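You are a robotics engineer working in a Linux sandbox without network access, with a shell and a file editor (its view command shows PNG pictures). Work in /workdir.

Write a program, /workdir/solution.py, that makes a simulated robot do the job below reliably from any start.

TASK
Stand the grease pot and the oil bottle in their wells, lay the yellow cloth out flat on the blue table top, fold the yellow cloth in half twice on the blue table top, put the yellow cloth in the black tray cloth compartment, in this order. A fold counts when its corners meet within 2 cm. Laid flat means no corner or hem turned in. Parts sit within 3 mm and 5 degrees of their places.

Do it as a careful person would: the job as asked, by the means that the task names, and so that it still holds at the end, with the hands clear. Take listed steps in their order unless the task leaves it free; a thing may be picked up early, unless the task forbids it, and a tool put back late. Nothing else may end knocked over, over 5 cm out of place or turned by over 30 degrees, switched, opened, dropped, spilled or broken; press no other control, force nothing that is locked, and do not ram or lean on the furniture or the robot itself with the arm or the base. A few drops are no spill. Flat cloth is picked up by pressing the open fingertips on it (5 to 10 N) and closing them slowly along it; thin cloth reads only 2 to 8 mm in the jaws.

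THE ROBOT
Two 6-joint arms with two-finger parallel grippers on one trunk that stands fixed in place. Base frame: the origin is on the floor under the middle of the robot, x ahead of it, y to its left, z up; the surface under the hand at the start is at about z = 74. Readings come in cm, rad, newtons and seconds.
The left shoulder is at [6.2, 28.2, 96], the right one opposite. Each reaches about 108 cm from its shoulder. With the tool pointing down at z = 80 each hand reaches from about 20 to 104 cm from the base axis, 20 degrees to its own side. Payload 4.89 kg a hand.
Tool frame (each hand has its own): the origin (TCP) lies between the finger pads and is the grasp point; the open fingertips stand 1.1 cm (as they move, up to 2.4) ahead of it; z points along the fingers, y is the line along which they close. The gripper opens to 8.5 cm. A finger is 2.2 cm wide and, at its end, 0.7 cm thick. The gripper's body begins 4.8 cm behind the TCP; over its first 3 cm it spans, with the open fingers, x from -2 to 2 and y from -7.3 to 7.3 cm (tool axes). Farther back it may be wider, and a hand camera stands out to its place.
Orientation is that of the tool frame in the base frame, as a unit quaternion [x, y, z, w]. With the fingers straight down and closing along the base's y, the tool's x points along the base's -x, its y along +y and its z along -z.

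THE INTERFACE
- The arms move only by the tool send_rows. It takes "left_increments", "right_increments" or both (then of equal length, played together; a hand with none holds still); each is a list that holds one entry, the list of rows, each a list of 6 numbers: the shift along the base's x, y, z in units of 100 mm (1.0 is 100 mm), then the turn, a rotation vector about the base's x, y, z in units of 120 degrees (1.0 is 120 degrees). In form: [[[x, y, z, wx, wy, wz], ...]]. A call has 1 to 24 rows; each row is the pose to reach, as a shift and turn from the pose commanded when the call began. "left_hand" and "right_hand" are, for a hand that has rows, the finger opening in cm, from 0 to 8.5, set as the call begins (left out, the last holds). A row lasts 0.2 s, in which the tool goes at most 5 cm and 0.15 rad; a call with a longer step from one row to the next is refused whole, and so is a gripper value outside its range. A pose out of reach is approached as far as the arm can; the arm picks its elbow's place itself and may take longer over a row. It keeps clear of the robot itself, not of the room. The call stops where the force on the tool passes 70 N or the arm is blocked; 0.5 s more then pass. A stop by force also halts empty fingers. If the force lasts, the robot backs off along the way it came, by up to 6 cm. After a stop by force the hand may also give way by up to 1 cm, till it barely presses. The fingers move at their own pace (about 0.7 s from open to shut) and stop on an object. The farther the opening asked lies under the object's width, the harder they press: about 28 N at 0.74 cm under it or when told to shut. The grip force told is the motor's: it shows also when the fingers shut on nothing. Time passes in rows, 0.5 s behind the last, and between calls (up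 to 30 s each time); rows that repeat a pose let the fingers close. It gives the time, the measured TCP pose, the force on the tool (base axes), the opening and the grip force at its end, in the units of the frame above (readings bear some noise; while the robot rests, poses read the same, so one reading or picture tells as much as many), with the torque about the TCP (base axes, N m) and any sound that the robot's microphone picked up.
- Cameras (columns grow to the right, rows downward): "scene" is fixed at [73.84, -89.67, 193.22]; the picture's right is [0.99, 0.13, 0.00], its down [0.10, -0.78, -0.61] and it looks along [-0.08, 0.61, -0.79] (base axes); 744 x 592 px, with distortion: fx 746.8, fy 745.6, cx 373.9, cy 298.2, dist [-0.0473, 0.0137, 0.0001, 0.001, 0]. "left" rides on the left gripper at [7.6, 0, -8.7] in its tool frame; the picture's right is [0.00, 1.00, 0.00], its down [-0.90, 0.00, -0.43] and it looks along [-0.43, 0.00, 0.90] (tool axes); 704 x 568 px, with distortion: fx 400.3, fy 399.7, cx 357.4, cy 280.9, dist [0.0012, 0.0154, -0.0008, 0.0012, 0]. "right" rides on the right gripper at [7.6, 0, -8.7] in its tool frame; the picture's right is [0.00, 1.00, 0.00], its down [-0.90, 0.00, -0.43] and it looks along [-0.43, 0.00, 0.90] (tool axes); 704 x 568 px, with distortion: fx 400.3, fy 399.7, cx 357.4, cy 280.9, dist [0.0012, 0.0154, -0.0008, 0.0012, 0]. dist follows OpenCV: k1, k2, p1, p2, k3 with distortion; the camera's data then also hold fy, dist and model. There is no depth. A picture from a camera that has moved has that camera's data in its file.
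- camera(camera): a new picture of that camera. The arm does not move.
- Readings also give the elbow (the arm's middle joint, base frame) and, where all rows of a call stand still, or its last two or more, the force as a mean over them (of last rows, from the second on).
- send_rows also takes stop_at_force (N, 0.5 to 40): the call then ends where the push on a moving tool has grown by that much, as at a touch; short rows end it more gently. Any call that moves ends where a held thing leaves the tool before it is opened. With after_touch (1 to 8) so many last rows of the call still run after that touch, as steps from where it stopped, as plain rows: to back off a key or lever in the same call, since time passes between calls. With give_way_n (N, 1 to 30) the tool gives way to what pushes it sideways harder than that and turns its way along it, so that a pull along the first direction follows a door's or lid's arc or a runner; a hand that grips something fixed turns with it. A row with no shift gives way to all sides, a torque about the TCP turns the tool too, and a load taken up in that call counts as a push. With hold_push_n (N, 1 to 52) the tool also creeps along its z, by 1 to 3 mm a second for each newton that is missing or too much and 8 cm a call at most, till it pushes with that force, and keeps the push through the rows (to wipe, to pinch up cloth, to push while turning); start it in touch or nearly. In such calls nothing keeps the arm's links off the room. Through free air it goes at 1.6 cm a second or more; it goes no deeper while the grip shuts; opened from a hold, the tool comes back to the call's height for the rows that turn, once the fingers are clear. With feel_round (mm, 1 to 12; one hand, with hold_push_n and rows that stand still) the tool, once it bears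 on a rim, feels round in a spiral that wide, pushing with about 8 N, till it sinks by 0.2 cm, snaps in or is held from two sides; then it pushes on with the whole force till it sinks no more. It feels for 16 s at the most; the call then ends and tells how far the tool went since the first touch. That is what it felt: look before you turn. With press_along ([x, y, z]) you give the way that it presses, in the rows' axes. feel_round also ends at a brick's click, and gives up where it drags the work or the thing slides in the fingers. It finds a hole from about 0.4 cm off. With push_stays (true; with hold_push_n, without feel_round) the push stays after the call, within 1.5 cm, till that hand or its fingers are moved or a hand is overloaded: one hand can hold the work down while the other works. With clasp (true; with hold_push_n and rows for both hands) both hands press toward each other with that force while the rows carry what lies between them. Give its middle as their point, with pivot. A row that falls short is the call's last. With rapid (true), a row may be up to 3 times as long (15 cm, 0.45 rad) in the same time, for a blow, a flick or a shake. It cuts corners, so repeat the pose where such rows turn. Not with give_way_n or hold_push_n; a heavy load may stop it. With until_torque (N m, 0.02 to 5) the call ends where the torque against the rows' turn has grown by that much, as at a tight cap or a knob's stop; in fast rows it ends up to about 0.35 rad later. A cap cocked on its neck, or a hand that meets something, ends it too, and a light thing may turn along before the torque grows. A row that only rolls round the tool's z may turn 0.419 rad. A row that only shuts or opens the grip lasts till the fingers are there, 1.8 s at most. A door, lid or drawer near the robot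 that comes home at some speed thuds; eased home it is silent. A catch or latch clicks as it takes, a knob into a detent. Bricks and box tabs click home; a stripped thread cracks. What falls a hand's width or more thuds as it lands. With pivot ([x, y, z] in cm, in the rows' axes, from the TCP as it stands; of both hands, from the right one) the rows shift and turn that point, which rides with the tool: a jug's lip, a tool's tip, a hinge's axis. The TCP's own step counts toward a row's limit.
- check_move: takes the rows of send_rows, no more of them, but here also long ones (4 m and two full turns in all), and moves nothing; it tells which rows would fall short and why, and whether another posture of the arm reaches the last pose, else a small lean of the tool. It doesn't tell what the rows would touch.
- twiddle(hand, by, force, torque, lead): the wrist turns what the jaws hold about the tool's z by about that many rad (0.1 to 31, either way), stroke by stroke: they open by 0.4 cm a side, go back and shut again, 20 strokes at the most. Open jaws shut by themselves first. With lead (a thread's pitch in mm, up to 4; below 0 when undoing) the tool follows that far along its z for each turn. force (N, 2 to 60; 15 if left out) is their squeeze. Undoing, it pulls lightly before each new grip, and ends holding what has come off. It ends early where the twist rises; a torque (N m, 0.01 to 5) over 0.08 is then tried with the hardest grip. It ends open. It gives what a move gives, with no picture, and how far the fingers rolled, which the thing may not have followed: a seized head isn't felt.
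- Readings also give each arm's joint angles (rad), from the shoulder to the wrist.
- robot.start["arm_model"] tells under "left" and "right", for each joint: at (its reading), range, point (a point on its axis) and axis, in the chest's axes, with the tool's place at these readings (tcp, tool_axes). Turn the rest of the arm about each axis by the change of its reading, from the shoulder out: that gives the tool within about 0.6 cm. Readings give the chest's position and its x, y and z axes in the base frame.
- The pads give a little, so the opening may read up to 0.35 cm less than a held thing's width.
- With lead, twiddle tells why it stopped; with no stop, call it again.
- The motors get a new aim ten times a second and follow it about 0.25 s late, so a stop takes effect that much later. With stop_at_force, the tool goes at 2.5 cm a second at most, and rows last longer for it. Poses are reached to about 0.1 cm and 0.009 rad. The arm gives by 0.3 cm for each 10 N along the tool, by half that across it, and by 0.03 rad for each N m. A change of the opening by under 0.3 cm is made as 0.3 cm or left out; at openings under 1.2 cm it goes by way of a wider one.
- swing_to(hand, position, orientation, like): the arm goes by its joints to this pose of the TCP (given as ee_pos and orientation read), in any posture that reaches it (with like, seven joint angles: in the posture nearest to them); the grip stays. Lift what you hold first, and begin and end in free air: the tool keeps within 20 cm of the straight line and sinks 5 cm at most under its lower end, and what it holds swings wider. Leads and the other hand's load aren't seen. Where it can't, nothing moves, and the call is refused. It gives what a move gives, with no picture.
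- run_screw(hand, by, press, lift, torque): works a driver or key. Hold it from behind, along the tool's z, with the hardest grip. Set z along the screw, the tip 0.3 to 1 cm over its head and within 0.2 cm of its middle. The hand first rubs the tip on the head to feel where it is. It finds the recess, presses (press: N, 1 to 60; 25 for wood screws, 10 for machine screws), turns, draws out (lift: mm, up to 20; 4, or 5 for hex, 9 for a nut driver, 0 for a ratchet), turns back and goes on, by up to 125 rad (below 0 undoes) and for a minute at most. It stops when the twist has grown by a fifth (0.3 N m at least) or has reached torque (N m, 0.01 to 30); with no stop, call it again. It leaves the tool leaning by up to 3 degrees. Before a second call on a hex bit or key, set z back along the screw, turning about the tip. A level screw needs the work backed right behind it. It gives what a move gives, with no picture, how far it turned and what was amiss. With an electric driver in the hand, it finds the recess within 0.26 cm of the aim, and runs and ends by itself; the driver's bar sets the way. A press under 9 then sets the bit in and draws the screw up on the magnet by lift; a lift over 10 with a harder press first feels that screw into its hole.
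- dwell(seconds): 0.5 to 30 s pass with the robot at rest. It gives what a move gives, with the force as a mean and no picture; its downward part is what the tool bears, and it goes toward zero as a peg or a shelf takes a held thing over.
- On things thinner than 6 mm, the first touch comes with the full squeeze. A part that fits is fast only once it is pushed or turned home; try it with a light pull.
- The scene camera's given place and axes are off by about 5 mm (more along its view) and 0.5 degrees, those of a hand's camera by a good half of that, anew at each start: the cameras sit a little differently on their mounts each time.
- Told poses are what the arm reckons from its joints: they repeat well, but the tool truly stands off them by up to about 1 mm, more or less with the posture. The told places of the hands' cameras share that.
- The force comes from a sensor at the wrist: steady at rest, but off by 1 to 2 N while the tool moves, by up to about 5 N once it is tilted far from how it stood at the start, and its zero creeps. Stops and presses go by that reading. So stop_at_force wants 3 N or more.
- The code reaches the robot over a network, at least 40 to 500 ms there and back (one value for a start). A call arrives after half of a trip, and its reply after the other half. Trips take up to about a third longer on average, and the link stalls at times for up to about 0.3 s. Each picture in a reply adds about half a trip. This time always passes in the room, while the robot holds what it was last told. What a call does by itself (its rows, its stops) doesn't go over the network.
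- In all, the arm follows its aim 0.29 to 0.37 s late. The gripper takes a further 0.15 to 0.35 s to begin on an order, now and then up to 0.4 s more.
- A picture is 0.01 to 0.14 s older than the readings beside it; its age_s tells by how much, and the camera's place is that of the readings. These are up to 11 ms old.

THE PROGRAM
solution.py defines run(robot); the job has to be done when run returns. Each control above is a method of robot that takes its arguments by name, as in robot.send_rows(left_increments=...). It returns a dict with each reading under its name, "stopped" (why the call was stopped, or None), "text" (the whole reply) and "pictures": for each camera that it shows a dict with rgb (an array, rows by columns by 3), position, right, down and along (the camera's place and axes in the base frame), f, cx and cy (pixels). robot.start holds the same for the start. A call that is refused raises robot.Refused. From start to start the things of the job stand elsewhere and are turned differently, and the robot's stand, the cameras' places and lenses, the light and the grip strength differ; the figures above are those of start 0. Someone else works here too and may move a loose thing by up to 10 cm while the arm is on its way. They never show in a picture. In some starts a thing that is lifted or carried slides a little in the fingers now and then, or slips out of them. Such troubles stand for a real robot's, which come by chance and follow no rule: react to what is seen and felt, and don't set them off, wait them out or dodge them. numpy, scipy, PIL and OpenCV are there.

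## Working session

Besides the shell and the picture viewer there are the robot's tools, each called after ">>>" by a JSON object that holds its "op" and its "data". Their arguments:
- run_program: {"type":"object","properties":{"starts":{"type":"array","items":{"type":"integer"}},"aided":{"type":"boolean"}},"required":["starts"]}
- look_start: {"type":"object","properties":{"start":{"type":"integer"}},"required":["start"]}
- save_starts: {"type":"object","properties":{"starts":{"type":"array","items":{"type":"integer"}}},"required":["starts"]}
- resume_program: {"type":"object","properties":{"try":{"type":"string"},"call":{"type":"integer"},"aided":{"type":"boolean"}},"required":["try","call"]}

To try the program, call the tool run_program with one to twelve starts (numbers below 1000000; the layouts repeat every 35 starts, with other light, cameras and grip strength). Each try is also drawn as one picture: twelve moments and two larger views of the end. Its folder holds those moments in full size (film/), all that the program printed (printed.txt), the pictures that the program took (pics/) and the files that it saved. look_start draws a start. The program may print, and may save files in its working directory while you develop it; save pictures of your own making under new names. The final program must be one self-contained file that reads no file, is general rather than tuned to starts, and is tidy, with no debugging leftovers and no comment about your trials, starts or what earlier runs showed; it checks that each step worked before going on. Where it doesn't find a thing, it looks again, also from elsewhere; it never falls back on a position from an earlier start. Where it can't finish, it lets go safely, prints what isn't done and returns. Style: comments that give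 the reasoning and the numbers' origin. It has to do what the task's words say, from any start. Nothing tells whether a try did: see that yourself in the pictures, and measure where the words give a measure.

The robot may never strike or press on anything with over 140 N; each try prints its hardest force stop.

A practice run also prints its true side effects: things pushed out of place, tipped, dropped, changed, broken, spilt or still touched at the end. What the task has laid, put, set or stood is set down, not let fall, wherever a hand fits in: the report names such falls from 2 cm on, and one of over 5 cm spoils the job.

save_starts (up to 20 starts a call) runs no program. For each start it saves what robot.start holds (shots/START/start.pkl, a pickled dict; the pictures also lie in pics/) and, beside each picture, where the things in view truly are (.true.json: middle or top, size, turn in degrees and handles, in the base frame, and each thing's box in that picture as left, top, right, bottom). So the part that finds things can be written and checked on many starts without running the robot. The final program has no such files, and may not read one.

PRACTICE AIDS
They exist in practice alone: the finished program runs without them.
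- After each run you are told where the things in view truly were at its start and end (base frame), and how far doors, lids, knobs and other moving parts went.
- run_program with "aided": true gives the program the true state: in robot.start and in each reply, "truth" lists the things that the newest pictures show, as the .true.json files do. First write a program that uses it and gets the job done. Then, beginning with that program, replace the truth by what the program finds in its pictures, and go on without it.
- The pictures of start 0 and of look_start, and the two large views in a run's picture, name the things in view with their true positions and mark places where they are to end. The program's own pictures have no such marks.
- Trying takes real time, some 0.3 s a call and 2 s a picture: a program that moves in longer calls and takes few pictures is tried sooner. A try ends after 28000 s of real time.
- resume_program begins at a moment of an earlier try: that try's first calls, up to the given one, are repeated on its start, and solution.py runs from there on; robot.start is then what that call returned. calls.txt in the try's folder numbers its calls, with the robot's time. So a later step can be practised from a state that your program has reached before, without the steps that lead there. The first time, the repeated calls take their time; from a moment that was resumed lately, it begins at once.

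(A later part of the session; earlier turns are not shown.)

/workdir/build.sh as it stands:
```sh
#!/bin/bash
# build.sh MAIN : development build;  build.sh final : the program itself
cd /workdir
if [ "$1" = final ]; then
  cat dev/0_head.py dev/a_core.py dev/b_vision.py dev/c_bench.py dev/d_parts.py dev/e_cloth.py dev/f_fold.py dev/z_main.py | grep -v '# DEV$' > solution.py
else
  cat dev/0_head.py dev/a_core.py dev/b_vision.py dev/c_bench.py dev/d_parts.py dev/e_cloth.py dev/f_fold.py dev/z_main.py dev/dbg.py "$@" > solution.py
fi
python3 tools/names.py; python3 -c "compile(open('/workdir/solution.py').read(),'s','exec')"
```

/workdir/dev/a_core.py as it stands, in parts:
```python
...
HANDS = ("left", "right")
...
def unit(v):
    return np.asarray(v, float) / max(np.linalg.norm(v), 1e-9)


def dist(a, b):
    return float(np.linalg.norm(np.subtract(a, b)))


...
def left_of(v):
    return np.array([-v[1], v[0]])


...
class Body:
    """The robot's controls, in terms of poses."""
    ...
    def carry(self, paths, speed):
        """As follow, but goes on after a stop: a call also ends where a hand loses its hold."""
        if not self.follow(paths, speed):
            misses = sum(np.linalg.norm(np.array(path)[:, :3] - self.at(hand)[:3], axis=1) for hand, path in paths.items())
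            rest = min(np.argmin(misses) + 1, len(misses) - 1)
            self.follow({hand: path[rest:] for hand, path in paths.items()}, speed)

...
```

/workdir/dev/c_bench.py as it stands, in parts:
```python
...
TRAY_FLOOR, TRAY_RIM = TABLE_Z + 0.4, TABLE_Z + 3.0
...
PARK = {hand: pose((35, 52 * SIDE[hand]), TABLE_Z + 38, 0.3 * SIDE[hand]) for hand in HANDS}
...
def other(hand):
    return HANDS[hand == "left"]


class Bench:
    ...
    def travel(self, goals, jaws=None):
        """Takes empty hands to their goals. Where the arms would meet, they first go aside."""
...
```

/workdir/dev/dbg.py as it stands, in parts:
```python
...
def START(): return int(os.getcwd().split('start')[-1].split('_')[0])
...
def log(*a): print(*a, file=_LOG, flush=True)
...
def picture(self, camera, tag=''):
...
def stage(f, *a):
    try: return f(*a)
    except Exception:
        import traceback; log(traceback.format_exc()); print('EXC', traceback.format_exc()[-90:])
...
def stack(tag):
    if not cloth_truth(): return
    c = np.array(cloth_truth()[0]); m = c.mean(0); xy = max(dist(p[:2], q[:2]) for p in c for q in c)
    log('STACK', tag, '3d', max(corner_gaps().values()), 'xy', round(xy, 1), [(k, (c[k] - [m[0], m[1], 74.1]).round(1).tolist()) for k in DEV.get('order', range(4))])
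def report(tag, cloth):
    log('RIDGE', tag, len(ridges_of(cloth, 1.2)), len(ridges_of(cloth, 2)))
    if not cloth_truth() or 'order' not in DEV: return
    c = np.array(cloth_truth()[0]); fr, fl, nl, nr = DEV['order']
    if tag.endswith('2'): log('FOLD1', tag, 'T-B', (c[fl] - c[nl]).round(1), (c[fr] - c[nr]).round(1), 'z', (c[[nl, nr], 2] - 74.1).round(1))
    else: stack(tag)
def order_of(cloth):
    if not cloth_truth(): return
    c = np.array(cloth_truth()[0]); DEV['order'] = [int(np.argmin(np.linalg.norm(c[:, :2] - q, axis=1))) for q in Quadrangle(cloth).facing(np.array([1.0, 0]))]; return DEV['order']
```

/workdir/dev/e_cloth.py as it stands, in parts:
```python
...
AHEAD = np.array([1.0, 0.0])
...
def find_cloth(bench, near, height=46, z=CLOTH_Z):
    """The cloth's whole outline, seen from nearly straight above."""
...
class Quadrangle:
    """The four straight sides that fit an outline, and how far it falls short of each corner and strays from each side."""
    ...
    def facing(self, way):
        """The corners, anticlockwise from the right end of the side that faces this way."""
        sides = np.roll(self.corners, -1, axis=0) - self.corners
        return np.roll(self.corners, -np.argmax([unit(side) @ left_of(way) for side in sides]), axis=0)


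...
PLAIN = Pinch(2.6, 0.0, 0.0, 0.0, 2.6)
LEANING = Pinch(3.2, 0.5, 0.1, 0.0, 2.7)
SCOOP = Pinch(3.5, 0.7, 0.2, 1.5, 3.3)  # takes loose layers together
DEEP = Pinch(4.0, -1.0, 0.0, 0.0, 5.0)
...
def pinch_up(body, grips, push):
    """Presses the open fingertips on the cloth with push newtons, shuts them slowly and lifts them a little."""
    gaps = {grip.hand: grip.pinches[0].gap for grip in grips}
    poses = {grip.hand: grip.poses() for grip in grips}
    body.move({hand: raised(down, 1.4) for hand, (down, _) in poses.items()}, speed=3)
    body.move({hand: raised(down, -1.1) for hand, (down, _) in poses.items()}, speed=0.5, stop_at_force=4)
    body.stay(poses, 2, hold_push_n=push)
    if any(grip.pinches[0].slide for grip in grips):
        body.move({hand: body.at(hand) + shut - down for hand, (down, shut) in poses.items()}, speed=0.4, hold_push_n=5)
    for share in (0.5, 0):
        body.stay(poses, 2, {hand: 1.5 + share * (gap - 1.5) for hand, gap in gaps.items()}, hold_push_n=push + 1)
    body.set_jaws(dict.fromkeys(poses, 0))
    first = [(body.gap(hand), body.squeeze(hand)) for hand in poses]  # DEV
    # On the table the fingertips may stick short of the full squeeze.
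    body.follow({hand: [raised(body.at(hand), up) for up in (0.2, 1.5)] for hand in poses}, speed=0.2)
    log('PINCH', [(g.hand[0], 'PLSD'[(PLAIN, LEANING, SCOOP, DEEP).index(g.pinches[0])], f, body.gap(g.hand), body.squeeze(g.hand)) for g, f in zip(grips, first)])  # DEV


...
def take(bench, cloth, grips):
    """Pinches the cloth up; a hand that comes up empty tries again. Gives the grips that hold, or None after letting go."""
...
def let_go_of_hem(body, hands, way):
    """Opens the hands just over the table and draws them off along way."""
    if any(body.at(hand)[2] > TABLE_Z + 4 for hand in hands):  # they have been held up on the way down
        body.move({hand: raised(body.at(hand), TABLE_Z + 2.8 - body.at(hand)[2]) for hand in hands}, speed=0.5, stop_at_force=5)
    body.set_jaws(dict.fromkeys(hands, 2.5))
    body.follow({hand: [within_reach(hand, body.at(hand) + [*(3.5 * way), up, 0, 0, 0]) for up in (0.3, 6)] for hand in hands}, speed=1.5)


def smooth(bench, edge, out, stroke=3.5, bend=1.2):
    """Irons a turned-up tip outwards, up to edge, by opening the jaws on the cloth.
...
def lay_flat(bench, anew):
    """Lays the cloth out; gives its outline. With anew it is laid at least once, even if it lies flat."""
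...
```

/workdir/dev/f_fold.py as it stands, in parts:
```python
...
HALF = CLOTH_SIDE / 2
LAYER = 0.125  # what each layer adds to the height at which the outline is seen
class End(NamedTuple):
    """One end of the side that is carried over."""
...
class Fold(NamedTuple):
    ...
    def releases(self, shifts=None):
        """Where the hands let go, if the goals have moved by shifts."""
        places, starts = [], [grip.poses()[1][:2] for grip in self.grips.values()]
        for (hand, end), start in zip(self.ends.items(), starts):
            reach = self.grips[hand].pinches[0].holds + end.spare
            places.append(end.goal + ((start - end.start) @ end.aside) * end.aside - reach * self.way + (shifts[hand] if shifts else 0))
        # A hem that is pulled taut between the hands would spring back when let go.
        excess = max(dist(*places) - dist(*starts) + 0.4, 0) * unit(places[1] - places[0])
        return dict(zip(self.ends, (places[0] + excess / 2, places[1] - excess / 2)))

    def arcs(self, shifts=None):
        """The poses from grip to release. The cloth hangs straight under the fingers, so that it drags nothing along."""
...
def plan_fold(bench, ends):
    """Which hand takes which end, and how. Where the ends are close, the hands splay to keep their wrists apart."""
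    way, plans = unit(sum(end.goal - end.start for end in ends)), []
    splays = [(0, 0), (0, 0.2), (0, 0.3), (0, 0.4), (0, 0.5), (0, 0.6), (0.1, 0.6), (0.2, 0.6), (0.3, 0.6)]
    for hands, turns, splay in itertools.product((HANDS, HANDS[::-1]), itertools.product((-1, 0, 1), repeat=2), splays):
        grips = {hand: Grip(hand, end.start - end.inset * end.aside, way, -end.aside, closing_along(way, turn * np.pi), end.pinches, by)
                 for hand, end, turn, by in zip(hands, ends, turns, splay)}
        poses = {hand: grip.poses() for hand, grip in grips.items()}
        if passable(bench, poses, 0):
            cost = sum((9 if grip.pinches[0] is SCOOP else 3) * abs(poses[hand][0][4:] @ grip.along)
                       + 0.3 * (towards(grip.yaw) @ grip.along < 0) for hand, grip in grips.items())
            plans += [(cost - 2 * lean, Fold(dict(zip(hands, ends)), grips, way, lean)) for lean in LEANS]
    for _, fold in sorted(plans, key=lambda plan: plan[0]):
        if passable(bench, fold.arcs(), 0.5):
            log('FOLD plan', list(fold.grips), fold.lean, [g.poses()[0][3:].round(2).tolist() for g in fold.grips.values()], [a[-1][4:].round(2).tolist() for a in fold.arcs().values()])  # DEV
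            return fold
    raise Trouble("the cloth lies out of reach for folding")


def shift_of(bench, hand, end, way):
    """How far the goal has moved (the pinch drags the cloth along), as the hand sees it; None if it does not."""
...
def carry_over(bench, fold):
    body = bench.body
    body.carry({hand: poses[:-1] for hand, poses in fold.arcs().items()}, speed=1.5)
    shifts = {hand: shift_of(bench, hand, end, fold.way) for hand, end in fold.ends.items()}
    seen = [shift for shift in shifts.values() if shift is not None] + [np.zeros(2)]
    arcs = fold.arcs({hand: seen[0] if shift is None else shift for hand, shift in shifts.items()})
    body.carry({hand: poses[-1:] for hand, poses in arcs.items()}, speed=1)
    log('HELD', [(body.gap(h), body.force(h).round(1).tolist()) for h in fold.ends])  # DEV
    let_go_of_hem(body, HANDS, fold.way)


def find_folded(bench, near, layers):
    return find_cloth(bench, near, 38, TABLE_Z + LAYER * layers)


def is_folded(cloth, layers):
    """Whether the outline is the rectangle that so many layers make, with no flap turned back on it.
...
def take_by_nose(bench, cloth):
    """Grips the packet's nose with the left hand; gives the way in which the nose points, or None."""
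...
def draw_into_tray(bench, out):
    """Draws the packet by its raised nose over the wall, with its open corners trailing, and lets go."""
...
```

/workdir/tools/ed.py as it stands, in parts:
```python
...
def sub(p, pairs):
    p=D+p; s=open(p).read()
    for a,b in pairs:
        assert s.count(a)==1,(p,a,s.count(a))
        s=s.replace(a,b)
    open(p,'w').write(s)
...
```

View /workdir/tmp/m.jpg

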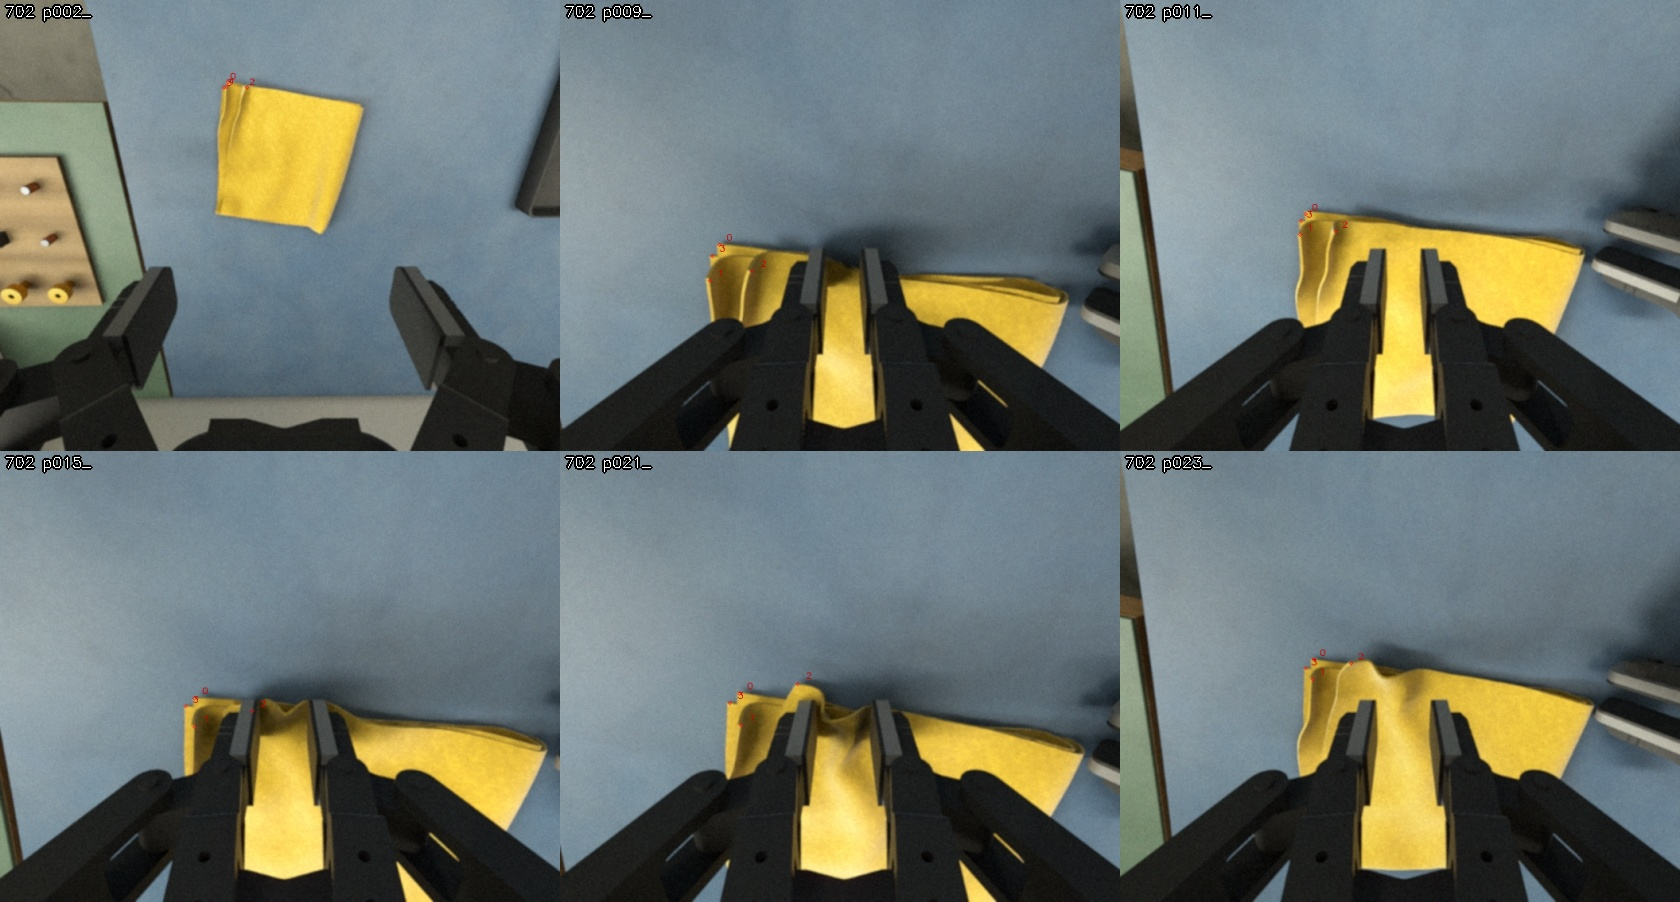

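```bash
cd /workdir && grep -n "dwell" dev/*.py dev/*.txt | cut -c1-160 | head -20; for i in 1 2 3 4 5 6 7 8 9 10 11 12 13 14 15 16 17 18 19 20; do echo "--- e$i: $(grep -v '^\s*$' dev/e$i.py | head -3 | cut -c1-170 | tr '\n' '|')"; done; ls *.md NOTES* 2>/dev/null
```

```text
dev/dbg.py:49:    body = Body(robot); body.readings = robot.dwell(seconds=0.5); bench = Bench(body); DEV['bench'] = bench
dev/e1.py:31:    b.last=robot.dwell(seconds=2); b.rep()
dev/e7.py:34:    if v % 2: b.robot.dwell(seconds=20); b.picture('right', 'waited'); log('WAITED', own().tolist())
dev/r3.py:18:            if secs: robot.dwell(seconds=secs); _N[0] += 1
--- e1: def run(robot):|    b=B(robot)|    print(os.getcwd(), os.listdir('.'), os.path.exists('/workdir/dev'), os.cpu_count())|
--- e2: def run(robot):|    b=B(robot); print(time.strftime('%X'))|    st=int(os.getcwd().split('start')[-1].split('_')[0])|
--- e3: def run(robot):|    b = Body(robot); _remember(robot.start)|    tab = np.array(TRUTH['black tray']['centre'][:2]) + [16, -23.5] if 'black tray' in TRUTH else np.array(TRUTH['blue table top']['top'][:2])|
--- e4: def run(robot):|    b = Body(robot); _remember(robot.start)|    tab = table(); W = tab[1] - 12; x_end = max(tab[0] - 34.5 + 10, 44)|
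--- e5: def run(robot):|    b = Body(robot); _remember(robot.start)|    tab = table(); W = tab[1] - 10; x_end = 46|
--- e6: def first_lay(b):|    tab = table(); W = tab[1] - 10; x_end = 46|    c = own(); m = np.array(TRUTH['yellow cloth']['centre'][:2])|
--- e7: def grab(b, G, gap, push=6):|    H = list(G)|    b.move({h: raised(p, 8) for h, p in G.items()}, jaws={h: gap for h in G})|
--- e8: def drape(b, E, d, L, lean, height, floor=Z, run=7, tag='', over=2.5):|    "E: hand -> end place; the cloth hangs L under the tips"|    P = {h: b.at(h) for h in E}|
--- e9: def sides():|    c = own(); D = lambda i, j: round(dist(c[i, :2], c[j, :2]), 1)|    return TRUTH['yellow cloth']['lies_open'], [D(0, 1), D(1, 2), D(2, 3), D(3, 0)], [D(0, 2), D(1, 3)], (c[:, 2] - 74.1).round(1).tolist()|
--- e10: def main(robot):|    b = Body(robot); _remember(robot.start); v = (START() // 35) % 12|    W = first_lay(b, r=1.2, lean=0, height=0.6, press=True); log('LAID', sides())|
--- e11: def main(robot):|    b = Body(robot); _remember(robot.start); v = (START() // 35) % 12|    W = first_lay(b, r=1.2, lean=0, height=0.6, press=True); log('LAID', sides())|
--- e12: def main(robot):|    b = Body(robot); _remember(robot.start); v = (START() // 35) % 12|    W = first_lay(b, r=1.2, lean=0, height=0.6, press=True); log('LAID', sides())|
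--- e13: def main(robot):|    b = Body(robot); _remember(robot.start); v = (START() // 35) % 12|    W = first_lay(b, r=1.2, lean=0, height=0.6, press=True); log('LAID', sides())|
--- e14: def main(robot):|    b = Body(robot); _remember(robot.start); v = (START() // 35) % 12; h = 'left'|    W = first_lay(b, r=1.2, lean=0, height=0.6, press=True); log('LAID', sides())|
--- e15: def main(robot):|    b = Body(robot); _remember(robot.start); v = (START() // 35) % 12; h = 'left'|    W = first_lay(b, r=1.2, lean=0, height=0.6, press=True); log('LAID', sides())|
--- e16: def fold1(b, W, k=1.0):|    gap, side = 3.5, 4.5|    N, F = frame(); c = own()[:, :2]; ORDER[:] = (N[0], F[0], F[1], N[1])|
--- e17: def main(robot):|    b = Body(robot); _remember(robot.start); v = (START() // 35) % 12; h = 'left'|    W = first_lay(b, r=1.2, lean=0, height=0.6, press=True); log('LAID', sides())|
--- e18: def main(robot):|    b = Body(robot); _remember(robot.start)|    b.move({h: raised(b.at(h), 8) for h in HANDS})|
--- e19: def own(): return np.array(TRUTH['yellow cloth']['own_corners'])|def see(bench, near, tag):|    cloth = find_cloth(bench, near, 46); q, missing, dents = quadrangle(cloth)|
--- e20: VAR = [dict(along=4.5, deep=3.75, gap=3.5, end='back'), dict(along=4.5, deep=3.0, gap=3.0, end='back'), dict(along=3.0, deep=3.75, gap=3.5, end='back'),|       dict(along=4.5, deep=5.0, gap=3.5, end='back'), dict(along=4.5, deep=3.75, gap=3.5, end='lean'), dict(along=4.5, deep=3.0, gap=3.0, end='lean'),|       dict(along=4.5, deep=3.75, gap=3.5, end='plain'), dict(along=4.5, deep=2.4, gap=3.0, end='plain'), dict(along=5, deep=1.3, gap=2.6, end='plain'),|
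```

```bash
cd /workdir && grep -n "inset" dev/e*.py dev/r*.py dev/x*.py dev/old*.txt | cut -c1-200 | head -50
```

```text
dev/e9.py:4:def pull(b, i, j, push, by, inset=4.5):
dev/e9.py:8:    G = {'left': pose(c[i] - inset * u, Z, closing(u, -0.8)), 'right': pose(c[j] + inset * u, Z, closing(u, 0.8))}
```

```bash
cd /workdir && cat dev/r3.py | cut -c1-220; echo ------; cat dev/e8.py | cut -c1-220; echo ------; sed -n 1,30p dev/e16.py | cut -c1-220; ls runs | sed 's/_start.*//' | sort | uniq -c | awk '{printf "%s:%s ", $2, $1}'
```

```text
def own(): return np.array(TRUTH['yellow cloth']['own_corners'])
def peek(bench, hand, k, tag):
    bench.body.picture(hand, tag); c = own(); print(tag, c[k].round(2).tolist(), bench.body.at(hand)[:3].round(1).tolist(), round(bench.body.force(hand)[2]))
def run(robot):
    bench = restore(robot, f'030_start{START()}'); body = bench.body
    cloth = find_cloth(bench, np.array([59, -12.])); c = own(); m = c.mean(0)[:2]
    for k in np.argsort(-c[:, 2])[:2]:
        hand = 'left' if c[k, 1] > m[1] else 'right'
        tip = own()[k, :2]
        out = unit(tip - m); yaw = closing_along(left_of(out), heading(out))
        P = lambda d, z: pose(tip + d * out, TABLE_Z + z, yaw)
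        for h in (45, 90):
            bench.travel({hand: pose(tip + 3 * out - 6 * left_of(out), TABLE_Z + 2.5, heading(left_of(out)) if h == 45 else heading(left_of(out)) - 0.7), other(hand): PARK[other(hand)]}, {hand: OPEN}); peek(bench, hand, 
        bench.travel({hand: P(-5, 6), other(hand): PARK[other(hand)]}, {hand: 0}); peek(bench, hand, k, 'before')
        for secs in (0, 10):
            body.move({hand: P(-3, 1.5)}); body.move({hand: P(-3, 0.9)}, speed=0.5); body.move({hand: P(0.5, 0.6)}, speed=0.7)
            body.move({hand: P(0.5, -1.2)}, speed=0.3, stop_at_force=6)
            if secs: robot.dwell(seconds=secs); _N[0] += 1
            peek(bench, hand, k, 'pressed')
            body.move({hand: P(0.5, 4)}); body.move({hand: P(-3, 5)})
            peek(bench, hand, k, f's{secs}')
------
def drape(b, E, d, L, lean, height, floor=Z, run=7, tag='', over=2.5):
    "E: hand -> end place; the cloth hangs L under the tips"
    P = {h: b.at(h) for h in E}
    def at(back, z, l): return {h: pose(E[h] - back * d, floor + z, P[h][3], -l * d) for h in E}
    b.move({h: pose(P[h][:2], Z + L + over, P[h][3]) for h in E}, speed=1.5)
    b.picture('scene', 'hang' + tag); log('STATE hang' + tag, own().tolist() if 'yellow cloth' in TRUTH else '')
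    b.move(at(L + run, L + over, 0), speed=2); b.stay(list(E), 3)
    Q = [at(L + run - 2, L - 0.3, 0), at(L + run * 0.2, L - 2.5, 0.1 * lean), at(0.4 * L, 0.45 * L, 0.7 * lean), at(1.5, height + 1.2, lean), at(0, height, lean)]
    b.follow({h: [q[h] for q in Q] for h in E}, speed=1.5)
def main(robot):
    b = Body(robot); _remember(robot.start); v = (START() // 35) % 8
    W = first_lay(b, lean=0, height=0.6, press=True)
    gap, side = [(3, 1.8), (4, 1.8), (3, 4), (4, 4), (5, 2.5), (3.5, 6), (3.5, 3), (3.5, 7.5)][v]
    N, F = frame(); c = own()[:, :2]
    M = [(c[a] + c[f]) / 2 for a, f in zip(N, F)]; e = unit(M[0] - M[1]); n = left_of(e)
    G = {h: pose(m - SIDE[h] * side * e, Z, closing(n, -SIDE[h] * 1.57)) for h, m in zip(HANDS, M)}
    grab(b, G, gap); log('VAR1', gap, side); state(b, 'left', 'pinched1')
    E = {h: G[h][:2] + 10 * n for h in HANDS}
    drape(b, E, n, 15.7 - gap / 2, 0.7, 1.5, tag='1')
    put(b, {h: n for h in HANDS}, 1.4)
    state(b, 'right', 'fold1', (57, W))
    # fold 2
    c = own()[:, :2]; A = (c[N[0]] + c[F[0]]) / 2; B = (c[N[1]] + c[F[1]]) / 2
    d = unit(A - B); f = left_of(d)
    gap, push, off = [(4, 6, 7), (6, 6, 7), (8, 6, 7), (6, 12, 7), (4, 12, 7), (6, 6, 5), (5, 9, 5.5), (8, 12, 6)][v]
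    b.move({'right': PARK['right']})
    G = {'left': pose((A + B) / 2 + off * f, Z, closing(d, 0))}
    grab(b, G, gap, push); log('VAR2', gap, push, off); state(b, 'left', 'pinched2')
    L = 15.7 - gap / 2; lean = [0.7, 0][v % 2]
    drape(b, {'left': G['left'][:2] + 10 * d}, d, L, lean, 1.8 if lean else 1.0, tag='2')
    R = b.at('left'); state(b, 'left', 'held2')
    if lean: put(b, {'left': d}, 1.8)
    else: b.set_jaws({'left': 2.0}); b.move({'left': raised(R, 8)})
    state(b, 'left', 'fold2', R[:2] - 6 * d)
    # into the tray
    comp = table() + [-12.8, 23.5]; g2 = 5
    grab(b, {'left': pose(R[:2] + (gap / 2 - 1.8) * d, Z, R[3])}, g2); state(b, 'left', 'pinched3')
    drape(b, {'left': comp + (6.0) * d}, d, 13.5, 0.6, 2.0, floor=Z + 0.4, run=4, tag='3', over=5)
    state(b, 'left', 'held3')
    put(b, {'left': d * 0.7}, 2.0, 2.0)
    state(b, 'left', 'end', comp)
    print(v, corner_gaps())
------
def fold1(b, W, k=1.0):
    gap, side = 3.5, 4.5
    N, F = frame(); c = own()[:, :2]; ORDER[:] = (N[0], F[0], F[1], N[1])
    M = [(c[a] + c[f]) / 2 for a, f in zip(N, F)]; e0 = unit(M[0] - M[1])
    n1 = unit(sum(c[f] - c[a] for a, f in zip(N, F))); e = unit(e0 + k * (left_of(n1) - e0)); n = -left_of(e)
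    mid = c.mean(0); half = dist(*M) / 2 - side
    log('SKEW', k, round(float(n1 @ e0), 3))
    G = {h: pose(mid + SIDE[h] * half * e, Z, closing(n, -SIDE[h] * 1.57)) for h in HANDS}
    gather(b, G, gap, 6, 0)
    drape(b, {h: G[h][:2] + 7 * n for h in HANDS}, n, 15.7 - gap / 2, 0.7, 1.5)
    put(b, {h: n for h in HANDS}, 1.4)
    look(b, 'right', (58, W), 'fold1', z=98, multi=False)
    c = own(); log('FOLD1', [(c[a] - c[f]).round(1).tolist() for a, f in zip(N, F)])
    c = own()[:, :2]; b.move({'right': PARK['right']})
    return (c[N[0]] + c[F[0]]) / 2, (c[N[1]] + c[F[1]]) / 2
def wedge(b, edge, d, kind, lean=0.85, gap=3.0, depth=3.6, pin_at=6.0):
    pin_gap = 8.0 if kind == 'C' else 5.0; f = left_of(d)
    if kind == 'C': pin_at = 4.0
    P = pose(edge - pin_at * d, Z - short(pin_gap), closing(f, heading(d)), 0.3 * d)
    def G(inside, z, aside=0.0):  # lower finger's outer tip edge
        r = gap / 2 + 0.7; s = short(gap)
        return pose(edge + aside * f - (inside + r * np.cos(lean) + s * np.sin(lean)) * d, z + r * np.sin(lean) - s * np.cos(lean), closing(d, 0), -lean * d)
    b.move({'right': raised(P, 12), 'left': G(-4, Z + 8)}, jaws={'right': pin_gap, 'left': gap})
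    touch(b, 'right', P, 4, 3.0)
    if kind == 'C':
        b.stay(['right'], 2, hold_push_n=6); b.stay(['right'], 2, {'right': 7.0}, hold_push_n=6); b.stay(['right'], 2, {'right': 6.0}, hold_push_n=6, push_stays=True)
    else: b.stay(['right'], 2, hold_push_n=4, push_stays=True)
    touch(b, 'left', G(-2, Z), 3, 1.0); z = b.at('left')[2] - G(-2, 0)[2]; log('WEDGE z', round(z, 2), b.force('left'), b.force('right'))
    z += 0.05
    b.move({'left': G(-2, z)}); b.picture('left', 'before')
002:1 004:1 005:4 006:6 007:6 008:8 009:12 010:8 011:8 012:8 013:8 014:12 015:12 016:12 017:12 018:12 019:1 020:1 021:12 022:12 023:12 024:9 025:12 026:12 027:1 028:12 029:12 030:12 031:1 032:1 033:1 034:1 035:1 036:1 037:1 038:1 039:1 040:1 041:1 042:1 043:1 044:1 045:1 046:1 047:1 048:1 049:1 050:1 051:1 052:12 053:1 054:1 055:12 056:1 057:1 058:1 059:1 060:1 061:1 062:1 
```

```bash
cd /workdir && for d in runs/055_*; do echo "$(basename $d) $(grep -m1 CALIB $d/log.txt | cut -c1-60) | $(awk '/^   #/{n=$1} /FOLDED\? 2/{print n; exit}' $d/log.txt) $(grep -m1 'FOLD1 smoothed2' $d/log.txt | cut -c16-)"; done; awk '/FOLDED\? 2/{f=1} f' runs/055_start711/log.txt | head -24 | cut -c1-250; sed -n '200,212p' runs/055_start711/calls.txt | cut -c1-150
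```

```text
055_start700 CALIB 10 [52.01 22.17] 0.002 0.14 [ 30.  -38.5] [100.5  35.  | #271  T-B [-0.6 -0.2  1.3] [0.1 0.6 1.4] z [0.4 0.2]
055_start701 CALIB 10 [42.06 12.14] -0.003 0.1 [ 19.8 -48.5] [90.2 25.2] | #223  T-B [0.6 0.2 0.2] [0.5 1.6 0.2] z [1.1 0. ]
055_start702 CALIB 10 [42.09 22.23] 0.001 0.17 [ 19.2 -38.5] [88.8 34.8] | #229  T-B [ 0.5 -0.1  0.4] [-0.7  0.9  0. ] z [0. 0.]
055_start703 CALIB 10 [57.1  12.36] 0.002 0.14 [ 34.8 -48. ] [104.5  25.5 | #259  T-B [ 0.6 -0.6  0. ] [ 1.   0.2 -0.8] z [1.1 1. ]
055_start704 CALIB 10 [42.04 22.22] -0.002 0.13 [ 19.5 -38. ] [89.2 35.8] | #251  T-B [ 0.7 -0.2  1.1] [ 0.4 -0.1  0.2] z [0.1 1.2]
055_start705 CALIB 10 [62.02 12.04] -0.0 0.15 [ 39.8 -48. ] [109.8  25.2] | #341  T-B [-0.2 -0.1  0.7] [0.5 1.3 0.1] z [0.  0.1]
055_start706 CALIB 10 [46.86 27.07] -0.009 0.11 [ 23.8 -33.5] [94.8 40.5] | #612  T-B [0.1 1.1 1.3] [0.6 0.1 0.6] z [0.  0.2]
055_start711 CALIB 10 [47.04 17.23] -0.001 0.23 [ 24.5 -43.2] [95.  30.2] | #220  T-B [-0.5 -0.2  1.3] [-0.7  0.1  1.2] z [0.1 0. ]
055_start712 CALIB 10 [57.04 17.22] -0.0 0.15 [ 34.8 -43. ] [105.   30.5] | #398  T-B [ 0.5 -0.7  1.5] [0.2 2.1 0.2] z [0. 0.]
055_start724 CALIB 10 [61.98 -7.79] -0.003 0.06 [ 39.8 -67.8] [109.5   5. | #1549  T-B [4.9 0.6 0. ] [ 3.8  0.7 -0.5] z [0.7 0.9]
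055_start725 CALIB 10 [42.05 -7.84] -0.005 0.16 [ 20.  -67.8] [91.  6.] | #355  T-B [0.3 0.1 0. ] [0.4 0.4 0.7] z [0.7 0.6]
055_start733 CALIB 10 [66.97 27.25] 0.002 0.14 [ 44.5 -33.2] [114.5  40.  | #416  T-B [0.5 0.1 1.1] [0.  0.  0.5] z [0.  0.5]
FOLDED? 2 [0.2 0.3 0.  1. ] [0.1 0.2 0.3 0.1] [0.3 0.1 0.3 0.2] ridges 0 0
FOLD plan ['left', 'right'] 0.6 [[-0.12, -0.02, -0.2], [-0.12, -0.4, 0.04]] [[0.12, 0.49], [-0.33, 0.64]]
   #221 [  525] t=365.9 n=14 {'left': 3.5, 'right': 2.6}  l [43.57, -1.99, 84.41, -0.12, -0.02, -0.2] F[0.2, 0.3, 0.8] g3.51/0.0 | r [55.73, -2.94, 84.44, -0.11, -0.39, 0.04] F[0.3, -1.2, -1.4] g2.6/0.1 
   #222 PIC left lies_as_seen-<genexpr>-hover ([[38.5, -31.9, 75.3], [42.4, -1.1, 75.5], [42.9, -0.9, 74.2], [39.2, -32.0, 74.1]], 0.5, 75.5)
   #223 PIC right lies_as_seen-<genexpr>-hover ([[38.5, -31.9, 75.3], [42.4, -1.1, 75.5], [42.9, -0.9, 74.2], [39.2, -32.0, 74.1]], 0.5, 75.5)
   #224 [  529] t=367.6 n=3   l [43.69, -1.93, 75.65, -0.12, -0.02, -0.2] F[-0.1, 0.6, 0.6] g3.51/0.0 | r [55.69, -2.95, 75.8, -0.12, -0.4, 0.04] F[1.0, -0.7, -1.0] g2.6/0.1 
   #225 [  532] t=369.1 n=5  {'stop_at_force': 4} l [43.68, -1.91, 74.63, -0.12, -0.03, -0.2] F[0.7, 1.1, 0.1] g3.51/0.1 | r [55.69, -2.95, 74.78, -0.12, -0.4, 0.04] F[0.8, -0.5, -1.5] g2.6/0.1 stopped in row 4 (right hand): the force on the tool cha
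   #226 [  534] t=370.2 n=2  {'hold_push_n': 6} l [43.68, -2.04, 74.28, -0.12, -0.03, -0.2] F[-0.4, 0.1, 2.6] g3.51/0.1 | r [55.61, -2.95, 74.49, -0.12, -0.4, 0.04] F[1.7, -0.2, 3.9] g2.6/0.6 
   #227 [  537] t=371.8 n=4  {'hold_push_n': 5} l [43.46, -3.51, 74.3, -0.12, -0.03, -0.2] F[0.7, 0.7, 0.6] g3.51/0.6 | r [55.62, -2.93, 74.5, -0.12, -0.4, 0.04] F[1.8, -0.7, 4.2] g2.6/0.7 
   #228 [  541] t=373.5 n=2 {'left': 2.5, 'right': 2.05} {'hold_push_n': 7} l [43.47, -3.48, 74.26, -0.12, -0.03, -0.2] F[-0.9, 4.2, 6.5] g2.55/1.0 | r [55.57, -3.0, 74.52, -0.12, -0.39, 0.04] F[2.3, -2.2, 5.8] g2.13/1.1 
   #229 [  558] t=379.4 n=2 {'left': 1.5, 'right': 1.5} {'hold_push_n': 7} l [43.49, -3.59, 74.17, -0.12, -0.03, -0.2] F[-0.7, 2.3, 8.7] g1.27/0.2 | r [55.51, -3.0, 74.54, -0.12, -0.4, 0.04] F[1.4, -3.5, 6.1] g1.51/2.5 
   #230 [  578] t=385.1 n=1 {'left': 0, 'right': 0}  l [43.51, -3.64, 74.07, -0.12, -0.03, -0.2] F[2.4, 2.5, 5.2] g0.44/34.6 | r [55.53, -2.88, 74.59, -0.12, -0.4, 0.04] F[-0.1, -0.8, 6.9] g0.47/6.3 
   #231 [  585] t=387.5 n=8   l [43.47, -3.62, 75.41, -0.12, -0.03, -0.2] F[0.4, 1.2, -0.4] g0.44/34.4 | r [55.43, -2.95, 75.71, -0.12, -0.4, 0.04] F[0.1, -1.4, -1.6] g0.21/34.6 
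PINCH [('l', 'S', (0.44, 34.6), 0.44, 34.4), ('r', 'P', (0.47, 6.3), 0.21, 34.6)]
   #232 [  605] t=392.6 n=22   l [41.07, -23.45, 79.62, -0.12, 0.06, 0.48] F[-1.6, 0.2, 0.2] g0.44/35.0 | r [52.92, -25.24, 80.26, -0.12, -0.34, 0.53] F[0.2, -1.6, -3.3] g0.21/34.8 
   #233 PIC left shift_of-carry_over-fold_in_half ([[40.3, -31.5, 75.4], [39.5, -23.4, 80.0], [40.5, -23.2, 79.6], [40.8, -31.5, 74.1]], 0.28, 80.9)
SHIFT left [-0.42 -1.87] True
   #234 PIC right shift_of-carry_over-fold_in_half ([[40.3, -31.4, 75.4], [39.5, -23.3, 80.0], [40.5, -23.2, 79.6], [40.8, -31.5, 74.1]], 0.28, 80.9)
SHIFT right [-1.65  0.95] False
   #235 [  618] t=395.3 n=8   l [42.48, -28.19, 76.0, -0.12, 0.12, 0.48] F[-2.7, 1.2, 1.0] g0.44/35.1 | r [54.09, -30.53, 76.07, -0.12, -0.33, 0.65] F[0.4, -2.0, -3.0] g0.21/34.8 
HELD [(0.44, [-2.7, 1.2, 1.0]), (0.21, [0.4, -2.0, -3.0])]
   #236 [  623] t=396.6 n=1 {'left': 2.5, 'right': 2.5}  l [42.48, -28.18, 76.01, -0.12, 0.12, 0.48] F[-3.1, 1.3, 0.2] g2.52/0.1 | r [54.09, -30.54, 76.06, -0.12, -0.33, 0.64] F[0.5, -2.3, -3.0] g2.52/0.0 
   #237 [  627] t=398.8 n=7   l [42.08, -31.68, 82.01, -0.12, 0.19, 0.35] F[-2.3, 0.8, 0.4] g2.52/0.1 | r [53.67, -34.03, 82.03, -0.12, -0.33, 0.64] F[0.1, -2.1, -4.4] g2.52/0.1 
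   #238 [  631] t=403.9 n=21 {'right': 8.5}  r [44.94, -25.0, 100.79, 0.0, 0.0, 0.0] F[1.9, -0.8, -1.2] g8.48/0.1 | l [35.04, 52.02, 112.0, 0.3, 0.01, -0.01] F[-1.3, 0.0, -0.4] g2.52/0.1 
200 332.2 s send_rows
201 333.3 s send_rows
202 335.3 s send_rows
203 336.6 s send_rows
204 337.9 s send_rows
205 340.9 s send_rows
206 343.1 s send_rows
207 344.2 s send_rows
208 345.6 s send_rows
209 347.0 s send_rows
210 348.3 s send_rows
211 349.6 s send_rows
212 350.6 s send_rows
```

```bash
cd /workdir && cat tools/ed.py && python3 - <<'EOF'
exec(open('tools/ed.py').read())
sub('e_cloth.py',[("'PLSD'[(PLAIN, LEANING, SCOOP, DEEP).index(g.pinches[0])]","g.pinches[0][:4]")])
sub('f_fold.py',[
("""        # A hem that is pulled taut between the hands would spring back when let go.
""","""        if len(places) == 1:
            return dict(zip(self.ends, places))
        # A hem that is pulled taut between the hands would spring back when let go.
"""),
("""    for hands, turns, splay in itertools.product((HANDS, HANDS[::-1]), itertools.product((-1, 0, 1), repeat=2), splays):""",
"""    for hands, turns, splay in itertools.product(itertools.permutations(HANDS, len(ends)), itertools.product((-1, 0, 1), repeat=len(ends)),
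                                                 splays if len(ends) == 2 else splays[:1]):"""),
("let_go_of_hem(body, HANDS, fold.way)","let_go_of_hem(body, list(fold.ends), fold.way)"),
])
EOF
cat > dev/t_one.py <<'EOF'
class Late(Exception): pass
_send2 = Body.send
def send2(self, *a, **k):
    if time.time() - _T0 > LIMIT: raise Late()
    _send2(self, *a, **k)
Body.send = send2
LIMIT = 1000
VARS = {700: (1.3, 1, 7.8, 0.2), 701: (1.3, 1, 5.0, 0.08), 702: (4.5, 1, 7.8, 0.08), 703: (4.5, 1, 5.0, 0.2), 704: (4.5, 0, 7.8, 0.2), 711: (4.5, 0, 5.0, 0.08),
        735: (4.5, 0, 6.3, 0.08), 736: (4.5, 1, 6.3, 0.08), 737: (1.3, 1, 6.3, 0.08), 738: (1.3, 1, 7.8, 0.08), 739: (6.5, 1, 6.3, 0.08), 746: (6.5, 0, 6.3, 0.2)}
def see_to_cloth(bench, undone):
    inset1, smoothing, inset2, lean = VARS[START()]; log('VAR', VARS[START()])
    cloth = lay_flat(bench, False); log('FLAT DONE'); order_of(cloth)
    way = -AHEAD; single = (PLAIN, LEANING, SCOOP)
    rg, lg, left, right = Quadrangle(cloth).facing(way); aside = unit(right + rg - left - lg)
    fold = plan_fold(bench, [End(right, rg, aside, inset1, 0.0, single), End(left, lg, -aside, inset1, 0.0, single)])
    grips = take(bench, cloth, fold.grips)
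    carry_over(bench, fold._replace(grips=grips))
    cloth = find_folded(bench, (cloth.middle + (rg + lg) / 2) / 2, 2); report('carried2', cloth)
    if smoothing:
        right, left = Quadrangle(cloth).facing(way)[:2]; along = unit(left - right)
        for place in (inset1 - 0.25, dist(left, right) - inset1 + 0.25): smooth(bench, right + place * along, fold.way)
        cloth = find_folded(bench, cloth.middle, 2); report('smoothed2', cloth)
    way = -left_of(AHEAD)
    rg, lg, left, right = Quadrangle(cloth).facing(way); aside = unit(right + rg - left - lg)
    w = inset2 / HALF
    fold = plan_fold(bench, [End(right + w * (left - right) + inset2 * aside, rg, aside, inset2, 0.0, (SCOOP._replace(lean=lean),) * 3)])
    hand = list(fold.ends)[0]; bench.travel({other(hand): PARK[other(hand)]})
    grips = take(bench, cloth, fold.grips); fold = fold._replace(grips=grips)
    body = bench.body; body.picture(hand, 'lifted')
    body.carry({hand: fold.arcs()[hand][:3]}, speed=1.5); body.picture('scene', 'top')
    body.carry({hand: fold.arcs()[hand][3:-1]}, speed=1.5)
    shift = shift_of(bench, hand, fold.ends[hand], fold.way)
    body.carry({hand: fold.arcs({hand: np.zeros(2) if shift is None else shift})[hand][-1:]}, speed=1)
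    body.picture(hand, 'held'); stack('held')
    let_go_of_hem(body, [hand], fold.way)
    cloth = find_folded(bench, (cloth.middle + (rg + lg) / 2) / 2, 4); report('carried4', cloth); is_folded(cloth, 4)
    out = take_by_nose(bench, cloth)
    draw_into_tray(bench, out)
    cloth = find_cloth(bench, bench.tray.origin, 38, TRAY_FLOOR + 4 * LAYER); stack('drawn')
    raise Late()
_run = run
def run(robot): stage(_run, robot)
EOF
./build.sh dev/t_one.py
```

```text
D='/workdir/dev/'
def sub(p, pairs):
    p=D+p; s=open(p).read()
    for a,b in pairs:
        assert s.count(a)==1,(p,a,s.count(a))
        s=s.replace(a,b)
    open(p,'w').write(s)
def cut(p,start,end,new):
    p=D+p; s=open(p).read(); a=s.index(start); b=len(s) if end is None else s.index(end,a)
    open(p,'w').write(s[:a]+new+s[b:])
undefined []
unused ['_picture', 'restore']
```

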